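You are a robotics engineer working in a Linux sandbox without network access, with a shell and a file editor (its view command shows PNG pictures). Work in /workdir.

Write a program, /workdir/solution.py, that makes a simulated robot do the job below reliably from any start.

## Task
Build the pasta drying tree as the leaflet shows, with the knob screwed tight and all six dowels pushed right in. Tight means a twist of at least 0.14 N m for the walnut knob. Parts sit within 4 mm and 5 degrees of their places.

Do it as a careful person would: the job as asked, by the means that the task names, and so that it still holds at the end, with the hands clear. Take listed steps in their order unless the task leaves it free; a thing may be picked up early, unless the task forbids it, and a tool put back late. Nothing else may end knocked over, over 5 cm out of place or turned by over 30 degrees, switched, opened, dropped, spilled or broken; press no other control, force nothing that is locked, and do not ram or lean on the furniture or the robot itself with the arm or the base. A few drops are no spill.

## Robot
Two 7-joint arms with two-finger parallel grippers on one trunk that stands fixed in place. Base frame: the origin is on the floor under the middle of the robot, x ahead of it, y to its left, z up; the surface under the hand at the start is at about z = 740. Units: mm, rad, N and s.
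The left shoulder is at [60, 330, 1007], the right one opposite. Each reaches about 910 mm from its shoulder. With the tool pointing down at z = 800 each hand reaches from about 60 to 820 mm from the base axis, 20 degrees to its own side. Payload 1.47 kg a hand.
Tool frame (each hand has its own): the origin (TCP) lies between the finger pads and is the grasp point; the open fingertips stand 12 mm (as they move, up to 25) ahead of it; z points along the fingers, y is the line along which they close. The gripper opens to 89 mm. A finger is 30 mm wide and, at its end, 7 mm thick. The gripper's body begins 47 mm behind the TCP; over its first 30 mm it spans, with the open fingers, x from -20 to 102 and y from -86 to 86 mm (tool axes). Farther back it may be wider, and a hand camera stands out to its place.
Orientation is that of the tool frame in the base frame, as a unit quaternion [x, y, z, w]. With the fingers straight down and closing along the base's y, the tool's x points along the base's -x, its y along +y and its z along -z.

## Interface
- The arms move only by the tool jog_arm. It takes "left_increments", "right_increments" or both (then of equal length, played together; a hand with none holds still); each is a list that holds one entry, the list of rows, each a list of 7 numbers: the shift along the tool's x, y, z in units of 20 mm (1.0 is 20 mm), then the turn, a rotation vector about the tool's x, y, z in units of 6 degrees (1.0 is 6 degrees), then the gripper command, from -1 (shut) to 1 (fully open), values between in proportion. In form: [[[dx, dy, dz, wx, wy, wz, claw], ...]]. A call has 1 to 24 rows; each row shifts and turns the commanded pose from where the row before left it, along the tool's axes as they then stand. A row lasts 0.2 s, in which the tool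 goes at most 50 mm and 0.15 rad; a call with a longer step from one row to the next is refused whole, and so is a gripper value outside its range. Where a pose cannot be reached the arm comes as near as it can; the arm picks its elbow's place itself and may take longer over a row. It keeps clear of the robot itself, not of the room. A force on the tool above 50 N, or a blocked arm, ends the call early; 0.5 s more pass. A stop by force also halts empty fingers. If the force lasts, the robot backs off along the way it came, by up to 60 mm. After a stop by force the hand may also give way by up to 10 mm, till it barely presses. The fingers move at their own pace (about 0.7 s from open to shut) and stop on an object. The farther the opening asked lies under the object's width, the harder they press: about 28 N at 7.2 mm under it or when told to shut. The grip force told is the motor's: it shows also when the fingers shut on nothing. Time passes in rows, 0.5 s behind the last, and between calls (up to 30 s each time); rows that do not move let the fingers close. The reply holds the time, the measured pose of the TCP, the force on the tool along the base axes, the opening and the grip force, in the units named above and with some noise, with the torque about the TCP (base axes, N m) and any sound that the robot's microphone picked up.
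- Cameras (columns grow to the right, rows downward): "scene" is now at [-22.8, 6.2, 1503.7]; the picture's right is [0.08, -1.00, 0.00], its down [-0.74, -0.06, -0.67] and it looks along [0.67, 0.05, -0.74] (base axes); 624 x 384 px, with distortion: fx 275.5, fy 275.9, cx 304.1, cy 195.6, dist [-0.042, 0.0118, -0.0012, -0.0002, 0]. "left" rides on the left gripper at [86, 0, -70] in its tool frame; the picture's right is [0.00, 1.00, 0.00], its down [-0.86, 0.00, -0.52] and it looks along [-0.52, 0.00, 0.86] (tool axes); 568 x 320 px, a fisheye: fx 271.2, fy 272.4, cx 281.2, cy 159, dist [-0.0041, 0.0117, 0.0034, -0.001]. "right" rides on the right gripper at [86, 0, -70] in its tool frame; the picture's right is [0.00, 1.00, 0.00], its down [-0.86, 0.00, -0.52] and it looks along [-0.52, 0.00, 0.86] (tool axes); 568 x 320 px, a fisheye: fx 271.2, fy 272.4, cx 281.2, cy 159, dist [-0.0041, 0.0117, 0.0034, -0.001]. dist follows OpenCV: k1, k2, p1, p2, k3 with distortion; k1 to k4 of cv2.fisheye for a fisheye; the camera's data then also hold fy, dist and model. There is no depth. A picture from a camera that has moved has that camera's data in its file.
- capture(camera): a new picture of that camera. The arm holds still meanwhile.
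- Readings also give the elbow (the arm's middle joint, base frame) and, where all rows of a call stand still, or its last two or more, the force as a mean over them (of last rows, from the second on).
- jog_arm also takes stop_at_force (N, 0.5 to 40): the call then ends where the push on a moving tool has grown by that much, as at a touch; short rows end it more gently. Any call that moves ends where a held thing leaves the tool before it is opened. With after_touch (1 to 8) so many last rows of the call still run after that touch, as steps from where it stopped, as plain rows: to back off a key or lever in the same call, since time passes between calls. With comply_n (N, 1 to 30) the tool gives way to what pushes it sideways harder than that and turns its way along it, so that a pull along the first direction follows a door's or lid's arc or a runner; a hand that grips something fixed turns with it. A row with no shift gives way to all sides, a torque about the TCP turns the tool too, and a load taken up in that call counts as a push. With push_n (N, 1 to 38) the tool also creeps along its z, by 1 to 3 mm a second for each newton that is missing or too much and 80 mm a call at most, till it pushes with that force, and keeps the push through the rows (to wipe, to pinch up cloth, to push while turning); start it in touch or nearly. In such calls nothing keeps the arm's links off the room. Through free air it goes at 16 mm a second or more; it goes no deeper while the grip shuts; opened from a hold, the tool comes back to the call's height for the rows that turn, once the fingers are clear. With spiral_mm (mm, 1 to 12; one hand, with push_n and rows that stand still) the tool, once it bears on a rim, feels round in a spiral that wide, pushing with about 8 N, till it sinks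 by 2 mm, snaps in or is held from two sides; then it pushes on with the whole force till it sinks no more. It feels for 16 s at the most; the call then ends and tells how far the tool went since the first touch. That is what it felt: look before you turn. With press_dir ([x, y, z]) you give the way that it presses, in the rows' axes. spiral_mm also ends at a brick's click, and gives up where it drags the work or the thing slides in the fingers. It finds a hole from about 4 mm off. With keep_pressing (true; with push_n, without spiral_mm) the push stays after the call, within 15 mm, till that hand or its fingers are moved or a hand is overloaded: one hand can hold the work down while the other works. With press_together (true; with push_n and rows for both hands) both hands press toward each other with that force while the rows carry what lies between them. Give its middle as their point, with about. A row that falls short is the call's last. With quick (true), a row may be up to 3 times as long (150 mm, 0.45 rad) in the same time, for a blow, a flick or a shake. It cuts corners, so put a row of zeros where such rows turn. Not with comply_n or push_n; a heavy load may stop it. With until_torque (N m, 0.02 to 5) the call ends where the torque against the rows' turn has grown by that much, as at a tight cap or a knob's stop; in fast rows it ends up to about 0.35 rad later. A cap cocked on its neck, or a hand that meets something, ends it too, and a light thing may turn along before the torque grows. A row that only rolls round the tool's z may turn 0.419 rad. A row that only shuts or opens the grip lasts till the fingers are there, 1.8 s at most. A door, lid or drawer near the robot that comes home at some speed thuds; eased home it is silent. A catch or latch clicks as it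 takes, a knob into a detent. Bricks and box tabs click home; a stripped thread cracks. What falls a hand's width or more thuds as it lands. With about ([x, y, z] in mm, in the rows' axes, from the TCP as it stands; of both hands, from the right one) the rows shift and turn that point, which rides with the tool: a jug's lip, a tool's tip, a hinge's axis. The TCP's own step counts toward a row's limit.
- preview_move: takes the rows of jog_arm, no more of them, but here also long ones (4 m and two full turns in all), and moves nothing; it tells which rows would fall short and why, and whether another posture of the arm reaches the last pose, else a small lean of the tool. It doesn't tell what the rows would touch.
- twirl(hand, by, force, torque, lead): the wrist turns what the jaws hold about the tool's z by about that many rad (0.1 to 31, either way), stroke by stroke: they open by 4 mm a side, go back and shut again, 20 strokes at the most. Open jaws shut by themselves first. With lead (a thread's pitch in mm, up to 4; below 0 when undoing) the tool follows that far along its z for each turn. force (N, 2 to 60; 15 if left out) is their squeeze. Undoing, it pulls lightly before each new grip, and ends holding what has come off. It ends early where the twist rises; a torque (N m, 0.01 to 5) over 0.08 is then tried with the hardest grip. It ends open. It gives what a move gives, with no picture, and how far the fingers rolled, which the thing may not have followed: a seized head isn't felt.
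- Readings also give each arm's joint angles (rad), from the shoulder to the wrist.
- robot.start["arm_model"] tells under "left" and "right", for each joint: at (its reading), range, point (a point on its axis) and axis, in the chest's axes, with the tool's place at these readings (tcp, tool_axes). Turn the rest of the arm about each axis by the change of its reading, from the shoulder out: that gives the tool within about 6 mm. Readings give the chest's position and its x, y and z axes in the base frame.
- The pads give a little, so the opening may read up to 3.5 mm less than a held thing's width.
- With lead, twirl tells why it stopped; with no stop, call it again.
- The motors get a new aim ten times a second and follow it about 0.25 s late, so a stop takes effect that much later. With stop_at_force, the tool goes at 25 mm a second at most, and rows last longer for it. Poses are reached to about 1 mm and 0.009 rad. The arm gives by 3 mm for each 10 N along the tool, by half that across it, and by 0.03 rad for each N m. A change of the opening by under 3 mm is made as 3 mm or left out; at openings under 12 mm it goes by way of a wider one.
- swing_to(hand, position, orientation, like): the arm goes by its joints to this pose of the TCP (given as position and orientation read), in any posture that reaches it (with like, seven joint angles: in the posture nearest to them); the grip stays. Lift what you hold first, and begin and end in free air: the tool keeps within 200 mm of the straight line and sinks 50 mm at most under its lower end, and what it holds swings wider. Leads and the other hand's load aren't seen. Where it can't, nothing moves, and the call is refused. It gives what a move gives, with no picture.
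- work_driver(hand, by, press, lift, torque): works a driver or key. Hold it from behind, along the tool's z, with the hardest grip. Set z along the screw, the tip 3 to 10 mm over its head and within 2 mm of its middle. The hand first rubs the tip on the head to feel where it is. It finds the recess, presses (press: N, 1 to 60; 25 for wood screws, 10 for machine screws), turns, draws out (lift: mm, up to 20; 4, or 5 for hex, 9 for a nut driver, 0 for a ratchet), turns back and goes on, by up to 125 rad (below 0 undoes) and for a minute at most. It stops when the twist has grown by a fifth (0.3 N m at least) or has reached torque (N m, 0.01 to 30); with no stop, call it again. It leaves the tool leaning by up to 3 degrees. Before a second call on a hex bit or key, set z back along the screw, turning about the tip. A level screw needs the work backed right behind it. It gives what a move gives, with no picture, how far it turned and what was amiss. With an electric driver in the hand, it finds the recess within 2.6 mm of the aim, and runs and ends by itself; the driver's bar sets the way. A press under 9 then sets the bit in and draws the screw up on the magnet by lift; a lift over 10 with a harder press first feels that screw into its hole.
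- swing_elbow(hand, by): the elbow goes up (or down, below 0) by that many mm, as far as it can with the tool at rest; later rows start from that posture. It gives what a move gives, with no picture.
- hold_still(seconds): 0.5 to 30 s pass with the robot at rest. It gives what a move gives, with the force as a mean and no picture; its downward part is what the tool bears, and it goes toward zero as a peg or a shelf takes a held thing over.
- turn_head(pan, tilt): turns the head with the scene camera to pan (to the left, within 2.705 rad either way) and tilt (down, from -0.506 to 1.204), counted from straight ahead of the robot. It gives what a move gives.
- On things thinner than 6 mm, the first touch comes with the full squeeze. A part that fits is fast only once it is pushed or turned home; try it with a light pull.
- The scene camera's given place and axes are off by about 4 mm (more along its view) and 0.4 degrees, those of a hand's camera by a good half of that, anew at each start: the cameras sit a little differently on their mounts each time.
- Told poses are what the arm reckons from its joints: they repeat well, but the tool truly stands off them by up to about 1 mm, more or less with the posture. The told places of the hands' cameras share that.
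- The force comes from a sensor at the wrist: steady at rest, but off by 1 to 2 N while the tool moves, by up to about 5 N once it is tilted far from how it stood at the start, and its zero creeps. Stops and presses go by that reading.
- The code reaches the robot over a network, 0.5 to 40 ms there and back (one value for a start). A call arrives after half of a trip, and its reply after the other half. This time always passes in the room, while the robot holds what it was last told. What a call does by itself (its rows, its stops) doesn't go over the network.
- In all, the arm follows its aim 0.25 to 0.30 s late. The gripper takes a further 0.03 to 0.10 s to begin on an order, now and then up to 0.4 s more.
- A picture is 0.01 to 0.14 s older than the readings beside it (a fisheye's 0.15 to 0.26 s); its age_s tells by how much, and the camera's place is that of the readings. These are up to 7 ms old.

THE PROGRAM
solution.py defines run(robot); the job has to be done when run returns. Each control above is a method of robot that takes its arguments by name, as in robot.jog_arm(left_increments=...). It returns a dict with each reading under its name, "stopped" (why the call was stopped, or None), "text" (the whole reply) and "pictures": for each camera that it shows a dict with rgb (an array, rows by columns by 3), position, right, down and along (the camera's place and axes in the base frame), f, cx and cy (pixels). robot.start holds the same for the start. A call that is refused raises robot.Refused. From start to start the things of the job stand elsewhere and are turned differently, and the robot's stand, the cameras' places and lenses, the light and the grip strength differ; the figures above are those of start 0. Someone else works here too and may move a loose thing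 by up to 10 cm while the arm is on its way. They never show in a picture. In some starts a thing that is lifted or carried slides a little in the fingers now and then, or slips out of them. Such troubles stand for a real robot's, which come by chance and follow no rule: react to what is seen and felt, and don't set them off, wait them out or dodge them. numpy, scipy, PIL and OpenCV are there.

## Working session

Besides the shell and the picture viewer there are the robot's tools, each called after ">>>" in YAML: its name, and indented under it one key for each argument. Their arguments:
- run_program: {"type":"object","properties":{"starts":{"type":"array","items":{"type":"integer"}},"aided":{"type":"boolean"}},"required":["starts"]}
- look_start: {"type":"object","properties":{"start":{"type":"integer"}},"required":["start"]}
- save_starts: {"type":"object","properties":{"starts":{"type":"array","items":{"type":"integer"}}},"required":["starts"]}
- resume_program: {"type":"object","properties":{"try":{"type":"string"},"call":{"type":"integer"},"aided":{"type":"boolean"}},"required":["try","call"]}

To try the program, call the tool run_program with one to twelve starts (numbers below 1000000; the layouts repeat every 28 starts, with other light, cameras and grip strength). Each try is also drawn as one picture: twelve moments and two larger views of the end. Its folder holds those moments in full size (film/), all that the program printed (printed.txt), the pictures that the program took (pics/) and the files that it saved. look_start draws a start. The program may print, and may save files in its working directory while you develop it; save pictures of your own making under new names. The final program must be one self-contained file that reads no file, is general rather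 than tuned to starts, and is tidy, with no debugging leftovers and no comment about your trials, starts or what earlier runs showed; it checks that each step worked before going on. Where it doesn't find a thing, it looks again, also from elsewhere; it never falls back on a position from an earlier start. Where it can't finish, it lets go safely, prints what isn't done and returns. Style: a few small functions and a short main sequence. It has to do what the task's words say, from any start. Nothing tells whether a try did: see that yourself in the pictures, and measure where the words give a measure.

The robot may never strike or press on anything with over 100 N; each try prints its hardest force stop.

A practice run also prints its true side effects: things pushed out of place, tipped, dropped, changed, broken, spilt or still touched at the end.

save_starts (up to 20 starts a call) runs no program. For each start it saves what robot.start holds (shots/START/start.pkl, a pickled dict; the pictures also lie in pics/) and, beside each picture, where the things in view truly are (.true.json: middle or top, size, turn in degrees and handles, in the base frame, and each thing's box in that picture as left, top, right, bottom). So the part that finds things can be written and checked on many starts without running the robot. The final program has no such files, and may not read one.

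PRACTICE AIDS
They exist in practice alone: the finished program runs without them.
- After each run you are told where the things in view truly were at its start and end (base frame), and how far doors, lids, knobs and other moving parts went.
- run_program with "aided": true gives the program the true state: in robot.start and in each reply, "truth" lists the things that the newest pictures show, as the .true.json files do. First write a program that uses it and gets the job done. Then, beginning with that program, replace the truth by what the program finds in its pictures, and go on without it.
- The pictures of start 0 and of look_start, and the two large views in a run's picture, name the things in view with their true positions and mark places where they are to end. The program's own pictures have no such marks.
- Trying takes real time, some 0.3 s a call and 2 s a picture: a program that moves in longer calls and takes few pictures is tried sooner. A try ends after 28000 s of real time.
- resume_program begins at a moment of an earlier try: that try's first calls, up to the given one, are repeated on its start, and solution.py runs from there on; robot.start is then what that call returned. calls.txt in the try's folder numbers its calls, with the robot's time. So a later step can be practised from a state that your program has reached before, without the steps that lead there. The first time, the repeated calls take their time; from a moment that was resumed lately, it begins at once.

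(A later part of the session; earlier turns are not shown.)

>>> run_program:
  starts: [336,337,338,339,340,341,342,343,344,345,346,347]
  aided: true

```text
start 336: the program ran to its end; ended at 1294 s after 878 calls; force stops 0; side effects: none; picture: runs/037_start336/film.png
truly, at the start (base frame, mm): marble foot middle [598.0, 57.0, 772.0], turned -100.0 degrees; beech post middle [647.0, -217.0, 753.0], turned 102.0 degrees; six-sided hub middle [780.0, -83.0, 758.0], turned 51.0 degrees; birch dowel middle [562.0, 335.0, 757.0], turned -5.0 degrees; birch dowel middle [602.0, 332.0, 757.0], turned -5.0 degrees; birch dowel middle [642.0, 328.0, 757.0], turned -5.0 degrees; birch dowel middle [683.0, 325.0, 757.0], turned 175.0 degrees; birch dowel middle [721.0, 322.0, 757.0], turned -5.0 degrees; birch dowel middle [761.0, 318.0, 757.0], turned -5.0 degrees; walnut knob middle [735.0, -249.0, 758.0], turned -46.0 degrees
truly, at the end (base frame, mm): marble foot middle [568.0, -185.0, 772.0], turned -15.0 degrees; beech post middle [568.0, -185.0, 922.0], turned 104.0 degrees; six-sided hub middle [568.0, -185.0, 1052.0], turned 162.0 degrees; birch dowel middle [460.0, -150.0, 1062.0], turned 102.0 degrees; birch dowel middle [484.0, -260.0, 1062.0], turned 162.0 degrees; birch dowel middle [592.0, -295.0, 1062.0], turned -137.0 degrees; birch dowel middle [676.0, -219.0, 1062.0], turned 49.0 degrees; birch dowel middle [652.0, -109.0, 1062.0], turned 113.0 degrees; birch dowel middle [542.0, -75.0, 1065.0], turned 111.0 degrees; walnut knob middle [568.0, -185.0, 1088.0], turned 45.0 degrees
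878 The drying tree is built.

start 337: the program ran to its end; ended at 1339 s after 922 calls; force stops 0; side effects: none; picture: runs/037_start337/film.png
truly, at the start (base frame, mm): marble foot middle [739.0, -99.0, 772.0], turned -106.0 degrees; beech post middle [605.0, -378.0, 753.0], turned 99.0 degrees; six-sided hub middle [538.0, -117.0, 758.0], turned 71.0 degrees; birch dowel middle [569.0, 215.0, 757.0], turned 18.0 degrees; birch dowel middle [607.0, 227.0, 757.0], turned 18.0 degrees; birch dowel middle [645.0, 239.0, 757.0], turned 18.0 degrees; birch dowel middle [684.0, 252.0, 757.0], turned -162.0 degrees; birch dowel middle [721.0, 264.0, 757.0], turned 18.0 degrees; birch dowel middle [759.0, 276.0, 757.0], turned 18.0 degrees; walnut knob middle [687.0, -361.0, 758.0], turned -29.0 degrees
truly, at the end (base frame, mm): marble foot middle [557.0, -192.0, 772.0], turned -76.0 degrees; beech post middle [557.0, -192.0, 922.0], turned 43.0 degrees; six-sided hub middle [557.0, -192.0, 1052.0], turned 161.0 degrees; birch dowel middle [450.0, -155.0, 1062.0], turned 100.0 degrees; birch dowel middle [470.0, -266.0, 1062.0], turned -78.0 degrees; birch dowel middle [580.0, -303.0, 1062.0], turned -140.0 degrees; birch dowel middle [665.0, -228.0, 1062.0], turned 43.0 degrees; birch dowel middle [641.0, -117.0, 1062.0], turned -19.0 degrees; birch dowel middle [535.0, -81.0, 1063.0], turned 43.0 degrees; walnut knob middle [557.0, -192.0, 1088.0], turned 43.0 degrees
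922 The drying tree is built.

start 338: the program ran to its end; ended at 1354 s after 926 calls; force stops 0; side effects: none; picture: runs/037_start338/film.png
truly, at the start (base frame, mm): marble foot middle [627.0, -56.0, 772.0], turned -87.0 degrees; beech post middle [610.0, -445.0, 753.0], turned 108.0 degrees; six-sided hub middle [760.0, -340.0, 758.0], turned 20.0 degrees; birch dowel middle [499.0, 172.0, 757.0], turned 11.0 degrees; birch dowel middle [538.0, 180.0, 757.0], turned 11.0 degrees; birch dowel middle [577.0, 187.0, 757.0], turned 11.0 degrees; birch dowel middle [618.0, 195.0, 757.0], turned -169.0 degrees; birch dowel middle [656.0, 202.0, 757.0], turned 11.0 degrees; birch dowel middle [695.0, 209.0, 757.0], turned 11.0 degrees; walnut knob middle [748.0, -191.0, 758.0], turned 55.0 degrees; dowel rest middle [598.0, 191.0, 748.0], turned -79.0 degrees
truly, at the end (base frame, mm): marble foot middle [549.0, -174.0, 772.0], turned -15.0 degrees; beech post middle [549.0, -174.0, 922.0], turned 44.0 degrees; six-sided hub middle [549.0, -174.0, 1052.0], turned 101.0 degrees; birch dowel middle [441.0, -138.0, 1062.0], turned 100.0 degrees; birch dowel middle [463.0, -248.0, 1062.0], turned 160.0 degrees; birch dowel middle [571.0, -285.0, 1062.0], turned -140.0 degrees; birch dowel middle [656.0, -211.0, 1062.0], turned 43.0 degrees; birch dowel middle [632.0, -97.0, 1062.0], turned -19.0 degrees; birch dowel middle [527.0, -63.0, 1064.0], turned 47.0 degrees; walnut knob middle [549.0, -174.0, 1088.0], turned -14.0 degrees
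72 Setback: the hub has slipped out of the fingers
139 Setback: the knob has slipped out of the fingers
182 Setback: the knob has slipped out of the fingers
926 The drying tree is built.

start 339: the program ran to its end; ended at 1497 s after 1027 calls; force stops 0; side effects: none; picture: runs/037_start339/film.png
truly, at the start (base frame, mm): marble foot middle [626.0, -81.0, 772.0], turned 169.0 degrees; beech post middle [596.0, -411.0, 753.0], turned 73.0 degrees; six-sided hub middle [736.0, -305.0, 758.0], turned -71.0 degrees; birch dowel middle [544.0, 193.0, 757.0], turned -11.0 degrees; birch dowel middle [583.0, 185.0, 757.0], turned -11.0 degrees; birch dowel middle [622.0, 177.0, 757.0], turned -11.0 degrees; birch dowel middle [663.0, 169.0, 757.0], turned 169.0 degrees; birch dowel middle [701.0, 161.0, 757.0], turned -11.0 degrees; birch dowel middle [740.0, 153.0, 757.0], turned -11.0 degrees; walnut knob middle [695.0, -418.0, 758.0], turned -162.0 degrees; dowel rest middle [643.0, 173.0, 748.0], turned -101.0 degrees
truly, at the end (base frame, mm): marble foot middle [580.0, -181.0, 772.0], turned -135.0 degrees; beech post middle [579.0, -180.0, 922.0], turned -16.0 degrees; six-sided hub middle [579.0, -180.0, 1052.0], turned -78.0 degrees; birch dowel middle [555.0, -70.0, 1064.0], turned 45.0 degrees; birch dowel middle [497.0, -258.0, 1062.0], turned 161.0 degrees; birch dowel middle [604.0, -291.0, 1062.0], turned -139.0 degrees; birch dowel middle [688.0, -213.0, 1061.0], turned 83.0 degrees; birch dowel middle [662.0, -103.0, 1063.0], turned -16.0 degrees; birch dowel middle [471.0, -147.0, 1062.0], turned -130.0 degrees; walnut knob middle [579.0, -180.0, 1088.0], turned -136.0 degrees
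194 Setback: the dowel has slipped out of the fingers
635 Setback: the dowel has slipped out of the fingers
1027 The drying tree is built.

start 340: the program ran to its end; ended at 1483 s after 996 calls; force stops 0; side effects: none; picture: runs/037_start340/film.png
truly, at the start (base frame, mm): marble foot middle [590.0, -36.0, 772.0], turned 173.0 degrees; beech post middle [438.0, -254.0, 753.0], turned 87.0 degrees; six-sided hub middle [601.0, -215.0, 758.0], turned -16.0 degrees; birch dowel middle [520.0, 258.0, 757.0], turned -20.0 degrees; birch dowel middle [558.0, 244.0, 757.0], turned -20.0 degrees; birch dowel middle [595.0, 230.0, 757.0], turned -20.0 degrees; birch dowel middle [634.0, 215.0, 757.0], turned 160.0 degrees; birch dowel middle [670.0, 202.0, 757.0], turned -20.0 degrees; birch dowel middle [708.0, 188.0, 757.0], turned -20.0 degrees; walnut knob middle [726.0, -320.0, 758.0], turned 82.0 degrees; dowel rest middle [615.0, 223.0, 748.0], turned -110.0 degrees
truly, at the end (base frame, mm): marble foot middle [570.0, -183.0, 772.0], turned -89.0 degrees; beech post middle [570.0, -183.0, 922.0], turned 31.0 degrees; six-sided hub middle [570.0, -183.0, 1052.0], turned 91.0 degrees; birch dowel middle [470.0, -130.0, 1062.0], turned 92.0 degrees; birch dowel middle [473.0, -241.0, 1062.0], turned 150.0 degrees; birch dowel middle [575.0, -296.0, 1062.0], turned -151.0 degrees; birch dowel middle [569.0, -70.0, 1062.0], turned 4.0 degrees; birch dowel middle [670.0, -236.0, 1062.0], turned 25.0 degrees; birch dowel middle [668.0, -127.0, 1066.0], turned 82.0 degrees; walnut knob middle [570.0, -183.0, 1088.0], turned -148.0 degrees
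500 Setback: the dowel has slipped out of the fingers
797 Setback: the dowel is not where it was
853 Setback: the dowel has slipped out of the fingers
996 The drying tree is built.

start 341: the program ran to its end; ended at 1228 s after 829 calls; force stops 0; side effects: none; picture: runs/037_start341/film.png
truly, at the start (base frame, mm): marble foot middle [673.0, -29.0, 772.0], turned 128.0 degrees; beech post middle [501.0, -276.0, 753.0], turned 84.0 degrees; six-sided hub middle [668.0, -355.0, 758.0], turned 6.0 degrees; birch dowel middle [541.0, 233.0, 757.0], turned 15.0 degrees; birch dowel middle [580.0, 243.0, 757.0], turned 15.0 degrees; birch dowel middle [618.0, 253.0, 757.0], turned 15.0 degrees; birch dowel middle [658.0, 264.0, 757.0], turned -165.0 degrees; birch dowel middle [696.0, 274.0, 757.0], turned 15.0 degrees; birch dowel middle [734.0, 284.0, 757.0], turned 15.0 degrees; walnut knob middle [770.0, -211.0, 758.0], turned 47.0 degrees; dowel rest middle [638.0, 258.0, 748.0], turned -75.0 degrees
truly, at the end (base frame, mm): marble foot middle [563.0, -183.0, 772.0], turned 165.0 degrees; beech post middle [563.0, -183.0, 922.0], turned 104.0 degrees; six-sided hub middle [563.0, -183.0, 1052.0], turned -18.0 degrees; birch dowel middle [455.0, -148.0, 1062.0], turned 103.0 degrees; birch dowel middle [479.0, -259.0, 1062.0], turned 163.0 degrees; birch dowel middle [587.0, -294.0, 1062.0], turned -139.0 degrees; birch dowel middle [671.0, -217.0, 1062.0], turned 44.0 degrees; birch dowel middle [649.0, -108.0, 1062.0], turned -20.0 degrees; birch dowel middle [539.0, -72.0, 1063.0], turned 44.0 degrees; walnut knob middle [563.0, -183.0, 1088.0], turned 46.0 degrees
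829 The drying tree is built.

start 342: the program ran to its end; ended at 1288 s after 855 calls; force stops 0; side effects: none; picture: runs/037_start342/film.png
truly, at the start (base frame, mm): marble foot middle [607.0, -19.0, 772.0], turned 12.0 degrees; beech post middle [441.0, -352.0, 753.0], turned 89.0 degrees; six-sided hub middle [681.0, -182.0, 758.0], turned 93.0 degrees; birch dowel middle [438.0, 300.0, 757.0], turned -10.0 degrees; birch dowel middle [478.0, 293.0, 757.0], turned -10.0 degrees; birch dowel middle [517.0, 287.0, 757.0], turned -10.0 degrees; birch dowel middle [558.0, 279.0, 757.0], turned 170.0 degrees; birch dowel middle [596.0, 273.0, 757.0], turned -10.0 degrees; birch dowel middle [635.0, 266.0, 757.0], turned -10.0 degrees; walnut knob middle [710.0, -279.0, 758.0], turned -157.0 degrees; dowel rest middle [537.0, 283.0, 748.0], turned -100.0 degrees
truly, at the end (base frame, mm): marble foot middle [555.0, -181.0, 772.0], turned 105.0 degrees; beech post middle [555.0, -181.0, 922.0], turned 43.0 degrees; six-sided hub middle [555.0, -181.0, 1052.0], turned -138.0 degrees; birch dowel middle [447.0, -147.0, 1062.0], turned -139.0 degrees; birch dowel middle [471.0, -257.0, 1062.0], turned 161.0 degrees; birch dowel middle [579.0, -291.0, 1062.0], turned -139.0 degrees; birch dowel middle [662.0, -216.0, 1062.0], turned 43.0 degrees; birch dowel middle [638.0, -104.0, 1062.0], turned -19.0 degrees; birch dowel middle [531.0, -70.0, 1062.0], turned 40.0 degrees; walnut knob middle [555.0, -181.0, 1088.0], turned -77.0 degrees
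855 The drying tree is built.

start 343: the program ran to its end; ended at 1309 s after 855 calls; force stops 0; side effects: none; picture: runs/037_start343/film.png
truly, at the start (base frame, mm): marble foot middle [688.0, 64.0, 772.0], turned 154.0 degrees; beech post middle [420.0, -115.0, 753.0], turned 89.0 degrees; six-sided hub middle [469.0, 153.0, 758.0], turned -175.0 degrees; birch dowel middle [568.0, 425.0, 757.0], turned -30.0 degrees; birch dowel middle [603.0, 405.0, 757.0], turned -30.0 degrees; birch dowel middle [638.0, 385.0, 757.0], turned -30.0 degrees; birch dowel middle [673.0, 365.0, 757.0], turned 150.0 degrees; birch dowel middle [707.0, 346.0, 757.0], turned -30.0 degrees; birch dowel middle [742.0, 326.0, 757.0], turned -30.0 degrees; walnut knob middle [622.0, -250.0, 758.0], turned 87.0 degrees; dowel rest middle [656.0, 375.0, 748.0], turned -120.0 degrees
truly, at the end (base frame, mm): marble foot middle [545.0, -168.0, 772.0], turned -135.0 degrees; beech post middle [545.0, -168.0, 922.0], turned 104.0 degrees; six-sided hub middle [545.0, -168.0, 1052.0], turned -78.0 degrees; birch dowel middle [437.0, -133.0, 1062.0], turned -142.0 degrees; birch dowel middle [461.0, -244.0, 1062.0], turned -81.0 degrees; birch dowel middle [568.0, -279.0, 1062.0], turned -19.0 degrees; birch dowel middle [653.0, -202.0, 1062.0], turned -78.0 degrees; birch dowel middle [628.0, -91.0, 1062.0], turned 124.0 degrees; birch dowel middle [520.0, -58.0, 1062.0], turned -176.0 degrees; walnut knob middle [545.0, -168.0, 1088.0], turned 105.0 degrees
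855 The drying tree is built.

start 344: the program ran to its end; ended at 1194 s after 802 calls; force stops 0; side effects: none; picture: runs/037_start344/film.png
truly, at the start (base frame, mm): marble foot middle [604.0, 85.0, 772.0], turned -55.0 degrees; beech post middle [498.0, -207.0, 753.0], turned 80.0 degrees; six-sided hub middle [654.0, -344.0, 758.0], turned 112.0 degrees; birch dowel middle [506.0, 342.0, 757.0], turned 10.0 degrees; birch dowel middle [545.0, 349.0, 757.0], turned 10.0 degrees; birch dowel middle [585.0, 356.0, 757.0], turned 10.0 degrees; birch dowel middle [625.0, 364.0, 757.0], turned -170.0 degrees; birch dowel middle [663.0, 371.0, 757.0], turned 10.0 degrees; birch dowel middle [703.0, 378.0, 757.0], turned 10.0 degrees; walnut knob middle [708.0, -247.0, 758.0], turned -85.0 degrees
truly, at the end (base frame, mm): marble foot middle [552.0, -182.0, 772.0], turned -14.0 degrees; beech post middle [552.0, -182.0, 922.0], turned 104.0 degrees; six-sided hub middle [552.0, -182.0, 1052.0], turned 163.0 degrees; birch dowel middle [444.0, -147.0, 1062.0], turned 102.0 degrees; birch dowel middle [468.0, -258.0, 1062.0], turned 162.0 degrees; birch dowel middle [579.0, -292.0, 1062.0], turned -136.0 degrees; birch dowel middle [661.0, -213.0, 1062.0], turned 45.0 degrees; birch dowel middle [635.0, -105.0, 1062.0], turned -18.0 degrees; birch dowel middle [526.0, -72.0, 1063.0], turned 45.0 degrees; walnut knob middle [552.0, -182.0, 1088.0], turned -16.0 degrees
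802 The drying tree is built.

start 345: the program ran to its end; ended at 1403 s after 963 calls; force stops 0; side effects: none; picture: runs/037_start345/film.png
truly, at the start (base frame, mm): marble foot middle [612.0, -107.0, 772.0], turned -119.0 degrees; beech post middle [480.0, -441.0, 753.0], turned 79.0 degrees; six-sided hub middle [659.0, -292.0, 758.0], turned 10.0 degrees; birch dowel middle [510.0, 157.0, 757.0], turned 5.0 degrees; birch dowel middle [550.0, 160.0, 757.0], turned 5.0 degrees; birch dowel middle [590.0, 164.0, 757.0], turned 5.0 degrees; birch dowel middle [631.0, 167.0, 757.0], turned -175.0 degrees; birch dowel middle [669.0, 171.0, 757.0], turned 5.0 degrees; birch dowel middle [709.0, 174.0, 757.0], turned 5.0 degrees; walnut knob middle [773.0, -355.0, 758.0], turned -78.0 degrees; dowel rest middle [610.0, 166.0, 748.0], turned -85.0 degrees
truly, at the end (base frame, mm): marble foot middle [564.0, -187.0, 772.0], turned -74.0 degrees; beech post middle [564.0, -188.0, 922.0], turned -16.0 degrees; six-sided hub middle [564.0, -187.0, 1052.0], turned 42.0 degrees; birch dowel middle [456.0, -153.0, 1062.0], turned 100.0 degrees; birch dowel middle [481.0, -264.0, 1062.0], turned 161.0 degrees; birch dowel middle [588.0, -298.0, 1062.0], turned -139.0 degrees; birch dowel middle [672.0, -222.0, 1062.0], turned 41.0 degrees; birch dowel middle [648.0, -111.0, 1062.0], turned -20.0 degrees; birch dowel middle [538.0, -77.0, 1062.0], turned 41.0 degrees; walnut knob middle [564.0, -187.0, 1088.0], turned -79.0 degrees
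31 Setback: the post has slipped out of the fingers
963 The drying tree is built.

start 346: the program ran to its end; ended at 1282 s after 886 calls; force stops 0; side effects: none; picture: runs/037_start346/film.png
truly, at the start (base frame, mm): marble foot middle [435.0, 24.0, 772.0], turned 3.0 degrees; beech post middle [469.0, -276.0, 753.0], turned 101.0 degrees; six-sided hub middle [684.0, -312.0, 758.0], turned -122.0 degrees; birch dowel middle [455.0, 311.0, 757.0], turned -31.0 degrees; birch dowel middle [489.0, 290.0, 757.0], turned -31.0 degrees; birch dowel middle [523.0, 269.0, 757.0], turned -31.0 degrees; birch dowel middle [559.0, 248.0, 757.0], turned 149.0 degrees; birch dowel middle [592.0, 227.0, 757.0], turned -31.0 degrees; birch dowel middle [626.0, 206.0, 757.0], turned -31.0 degrees; walnut knob middle [643.0, -42.0, 758.0], turned -173.0 degrees; dowel rest middle [541.0, 258.0, 748.0], turned -121.0 degrees
truly, at the end (base frame, mm): marble foot middle [554.0, -172.0, 772.0], turned 106.0 degrees; beech post middle [554.0, -172.0, 922.0], turned -136.0 degrees; six-sided hub middle [554.0, -172.0, 1052.0], turned -19.0 degrees; birch dowel middle [446.0, -138.0, 1062.0], turned -139.0 degrees; birch dowel middle [468.0, -247.0, 1062.0], turned -78.0 degrees; birch dowel middle [578.0, -283.0, 1062.0], turned -139.0 degrees; birch dowel middle [661.0, -209.0, 1062.0], turned 40.0 degrees; birch dowel middle [638.0, -96.0, 1062.0], turned 104.0 degrees; birch dowel middle [530.0, -62.0, 1063.0], turned 159.0 degrees; walnut knob middle [554.0, -172.0, 1088.0], turned -136.0 degrees
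886 The drying tree is built.

start 347: the program ran to its end; ended at 1302 s after 882 calls; force stops 0; side effects: none; picture: runs/037_start347/film.png
truly, at the start (base frame, mm): marble foot middle [682.0, -94.0, 772.0], turned 9.0 degrees; beech post middle [549.0, -405.0, 753.0], turned 98.0 degrees; six-sided hub middle [685.0, -339.0, 758.0], turned 51.0 degrees; birch dowel middle [499.0, 142.0, 757.0], turned 7.0 degrees; birch dowel middle [538.0, 147.0, 757.0], turned 7.0 degrees; birch dowel middle [578.0, 152.0, 757.0], turned 7.0 degrees; birch dowel middle [619.0, 157.0, 757.0], turned -173.0 degrees; birch dowel middle [657.0, 161.0, 757.0], turned 7.0 degrees; birch dowel middle [697.0, 166.0, 757.0], turned 7.0 degrees; walnut knob middle [708.0, -475.0, 758.0], turned -35.0 degrees; dowel rest middle [599.0, 154.0, 748.0], turned -83.0 degrees
truly, at the end (base frame, mm): marble foot middle [566.0, -195.0, 772.0], turned 45.0 degrees; beech post middle [566.0, -195.0, 922.0], turned 43.0 degrees; six-sided hub middle [566.0, -195.0, 1052.0], turned 161.0 degrees; birch dowel middle [542.0, -85.0, 1064.0], turned 33.0 degrees; birch dowel middle [459.0, -160.0, 1062.0], turned 163.0 degrees; birch dowel middle [482.0, -270.0, 1062.0], turned 159.0 degrees; birch dowel middle [590.0, -306.0, 1062.0], turned -17.0 degrees; birch dowel middle [674.0, -229.0, 1062.0], turned -79.0 degrees; birch dowel middle [650.0, -119.0, 1062.0], turned -18.0 degrees; walnut knob middle [566.0, -195.0, 1088.0], turned 44.0 degrees
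733 Setback: the dowel is not where it was
882 The drying tree is built.
```

```bash
cd /workdir; ls runs/037_start340 runs/037_start340/film | head -40; ls dev; grep -h "twirl" runs/037*/log.txt | grep STOP | cut -c1-330 | head -3
```

```text
runs/037_start340:
calls.txt
film
film.png
fits.pkl
log.txt
pics
printed.txt
solution.py
states.pkl
swings.pkl

runs/037_start340/film:
00_0s.png
01_30s.png
02_84s.png
03_143s.png
04_205s.png
05_433s.png
06_594s.png
07_814s.png
08_1007s.png
09_1240s.png
10_1327s.png
11_1483s.png
a.png
b.png
c1.py
c2.py
c3.py
c4.py
c5.py
debug.py
e1.py
e10.py
e2.py
e3.py
e4.py
e5.py
e6.py
e7.py
e8.py
e9.py
ed.py
exp.py
exp1.py
f_left0.png
f_left1.png
f_left2.png
f_left3.png
f_left4.png
f_left5.png
f_left6.png
f_right0.png
f_right1.png
f_right2.png
f_right3.png
f_right4.png
f_right5.png
f_right6.png
f_right7.png
fits.pkl
kin0.py
lay.py
lay2.py
lg
lib0.py
load.py
lt
mock.py
mounts.pkl
scenes0.png
scenes1.png
sheet.py
show.py
t1.py
t10.py
t11.py
t12.py
t13.py
t14.py
t15.py
t16.py
t17.py
t18.py
t19.py
t2.py
t20.py
t21.py
t22.py
t23.py
t24.py
t25.py
t26.py
t27.py
t28.py
t29.py
t3.py
t30.py
t4.py
t5.py
t6.py
t7.py
t8.py
t9.py
tm.py
vis0.py
x.sh
y.sh
166 t418/59.4 twirl r turn_knob<screw_knob {'by': 10, 'force': 15, 'torque': 0.22, 'lead': 1} [ 566.  -183.7 1104.9] F [-0.5 -0.1  0.1] M [0.03, -0.08, -0.01] w 48.8 STOP the twist at the wrist rose to the torque asked for fingers rolled: 8.133 | strokes: 6 | stopped: the twist at the wrist rose to the torque asked for
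161 t398/55.6 twirl r turn_knob<screw_knob {'by': 10, 'force': 15, 'torque': 0.22, 'lead': 1} [ 554.4 -191.6 1105.4] F [-0.1  0.4 -0.1] M [-0.05, -0.02, 0.01] w 49.2 STOP the twist at the wrist rose to the torque asked for fingers rolled: 8.063 | strokes: 5 | stopped: the twist at the wrist rose to the torque asked for
256 t526/59.4 twirl r turn_knob<screw_knob {'by': 10, 'force': 15, 'torque': 0.22, 'lead': 1} [ 546.1 -173.2 1104.4] F [ 0.4  0.  -0.1] M [0.01, 0.05, 0.01] w 49.2 STOP the twist at the wrist rose to the torque asked for fingers rolled: 7.924 | strokes: 5 | stopped: the twist at the wrist rose to the torque asked for
```

```bash
cd /workdir; C=170 dev/lt 037_start347 715 752 | grep -v "let_go" | awk '/FIT/{n++; if(n>3 && n%25!=1) next} {print}' | head -30; echo; C=170 dev/lt 037_start340 790 798 | awk '/FIT/{n++; if(n>3 && n%25!=1) next} {print}' | head
```

```text
715 t1073/14.7 jog_arm r go<turn_tree<fit_dowel  [ 566.2 -194.8 1074.6] F [ 0.5 -0.1 -1.8] M [-0.03, 0.04, 0.55] w 82.5  
716 t1074/2.8 jog_arm r turn_tree<fit_dowel  [ 566.7 -195.3 1077.6] F [ 0.3  0.2 -2.5] M [-0.02, 0.04, -0.01] w 81.8  
717 t1076/3.7 jog_arm r grip<release_hub<turn_tree<fit_dowel  [ 566.4 -195.  1076.4] F [0.5 0.2 0.6] M [-0.02, 0.05, 0.0] w 88.8  
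718 t1078/1.3 jog_arm r go<release_hub<turn_tree<fit_dowel  [ 566.1 -194.8 1126.3] F [0.4 0.1 0.2] M [0.0, 0.03, -0.01] w 88.8  
725    truth right foot [566, -195, 772] 45/0; post [566, -195, 922] 45/0; hub [566, -195, 1052] 162/0; dowel [458, -160, 1062] 163/97; dowel [481, -270, 1062] 158/96; do
725    FIT 391 hub find<hold_hub<fetch_dowel<fit_dowel share 0.89 mid [ 566.4 -195.3 1051.4] moved [-0.3  0.7 -0.6] [0.  0.  1.4]
725    FIT 392 hub find<hold_hub<fetch_dowel<fit_dowel share 0.90 mid [ 566.4 -195.5 1051.3] moved [-0.4  0.5 -0.7] [-0.  -0.   1.3]
726 t1088/2.3 jog_arm r go<hold_hub<fetch_dowel<fit_dowel {'stop_at_force': 6} [ 566.7 -195.4 1086.3] F [0.4 0.5 0.4] M [-0.05, 0.04, 0.0] w 88.8  
727 t1089/1.2 jog_arm r go<hold_hub<fetch_dowel<fit_dowel {'stop_at_force': 6} [ 565.7 -195.3 1075.8] F [0.6 0.4 0.5] M [-0.05, 0.05, 0.0] w 88.8  
728 t1091/3.2 jog_arm r grip<hold_hub<fetch_dowel<fit_dowel  [ 565.7 -195.2 1075.9] F [0.5 0.5 0.8] M [-0.07, 0.14, 0.0] w 79.9  
729 t1093/5.2 jog_arm l grip<open<pick_up<take<fetch_dowel  [ 513.4   65.2 1075.3] F [0.1 0.3 0.3] M [0.0, 0.01, -0.03] w 88.8  
733    truth left foot [566, -195, 772] 45/0; post [566, -195, 922] 45/0; hub [566, -195, 1052] 162/0; dowel [458, -160, 1062] 164/97; dowel [482, -270, 1062] 159/96; dow
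733    FIT 393 dowel find<pick_up<take<fetch_dowel<fit_dowel share 0.00 mid [718.4 168.8 757. ] moved [-0.7 -0.1 -0. ] [0.  0.  1.4]
733    FIT 416 dowel find<pick_up<take<fetch_dowel<fit_dowel share 0.03 mid [718.9 168.  757. ] moved [-0.1 -0.9 -0. ] [0.  0.  0.6]
733    FIT 441 dowel find<pick_up<take<fetch_dowel<fit_dowel share 0.08 mid [709.1 136.7 757. ] moved [-2.5 -9.4  0. ] [-0.   0.  -2.9]
733 ## Setback: the dowel is not where it was
749 t1122/0.8 turn_head r outlooks<survey {'pan': 0, 'tilt': 0.85} [ 331.1 -619.2 1080.4] F [ 0.2  0.4 -1.2] M [-0.11, -0.04, -0.03] w 88.8  
750    truth scene foot [566, -195, 772] 45/0; post [566, -195, 922] 45/0; hub [566, -195, 1052] 162/0; dowel [458, -160, 1062] 163/97; dowel [482, -271, 1062] 158/96; do
750 ## SEAT sighting foot 0.9 [ 577.5 -195.   740. ] 0.0
750 ## SEAT sighting dowel 0.99 [522.5 147.5 740. ] 96.0

797    truth left foot [547, -179, 772] -76/0; post [546, -179, 922] 44/0; hub [546, -179, 1052] 101/0; dowel [439, -142, 1061] 100/96; dowel [460, -252, 1061] 159/96; do
797    FIT 383 dowel find<pick_up<take<fetch_dowel<fit_dowel share 0.01 mid [702.3 197.5 757. ] moved [ 0.9  9.2 -0. ] [ 0.  -0.  -2.7]
797    FIT 384 dowel find<pick_up<take<fetch_dowel<fit_dowel share 0.04 mid [697.9 186.6 757. ] moved [-3.6 -1.7 -0. ] [ 0.   0.  -2.8]
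797    FIT 385 dowel find<pick_up<take<fetch_dowel<fit_dowel share 0.00 mid [605. 135. 757.] moved [ 0. -0.  0.] [0. 0. 0.]
797    FIT 408 dowel find<pick_up<take<fetch_dowel<fit_dowel share 0.00 mid [712.4 187.9 757. ] moved [ 1.  -0.4  0. ] [ 0.   0.  -0.5]
797    FIT 433 dowel find<pick_up<take<fetch_dowel<fit_dowel share 0.00 mid [708.9 165.5 757. ] moved [0. 0. 0.] [ 0. -0.  0.]
797 ## Setback: the dowel is not where it was
798 t1223/8.4 jog_arm l grip<let_go<free_hands  [674.8 114.1 849.6] F [ 0.4 -0.9  0.5] M [0.05, 0.04, 0.07] w 88.8  
```

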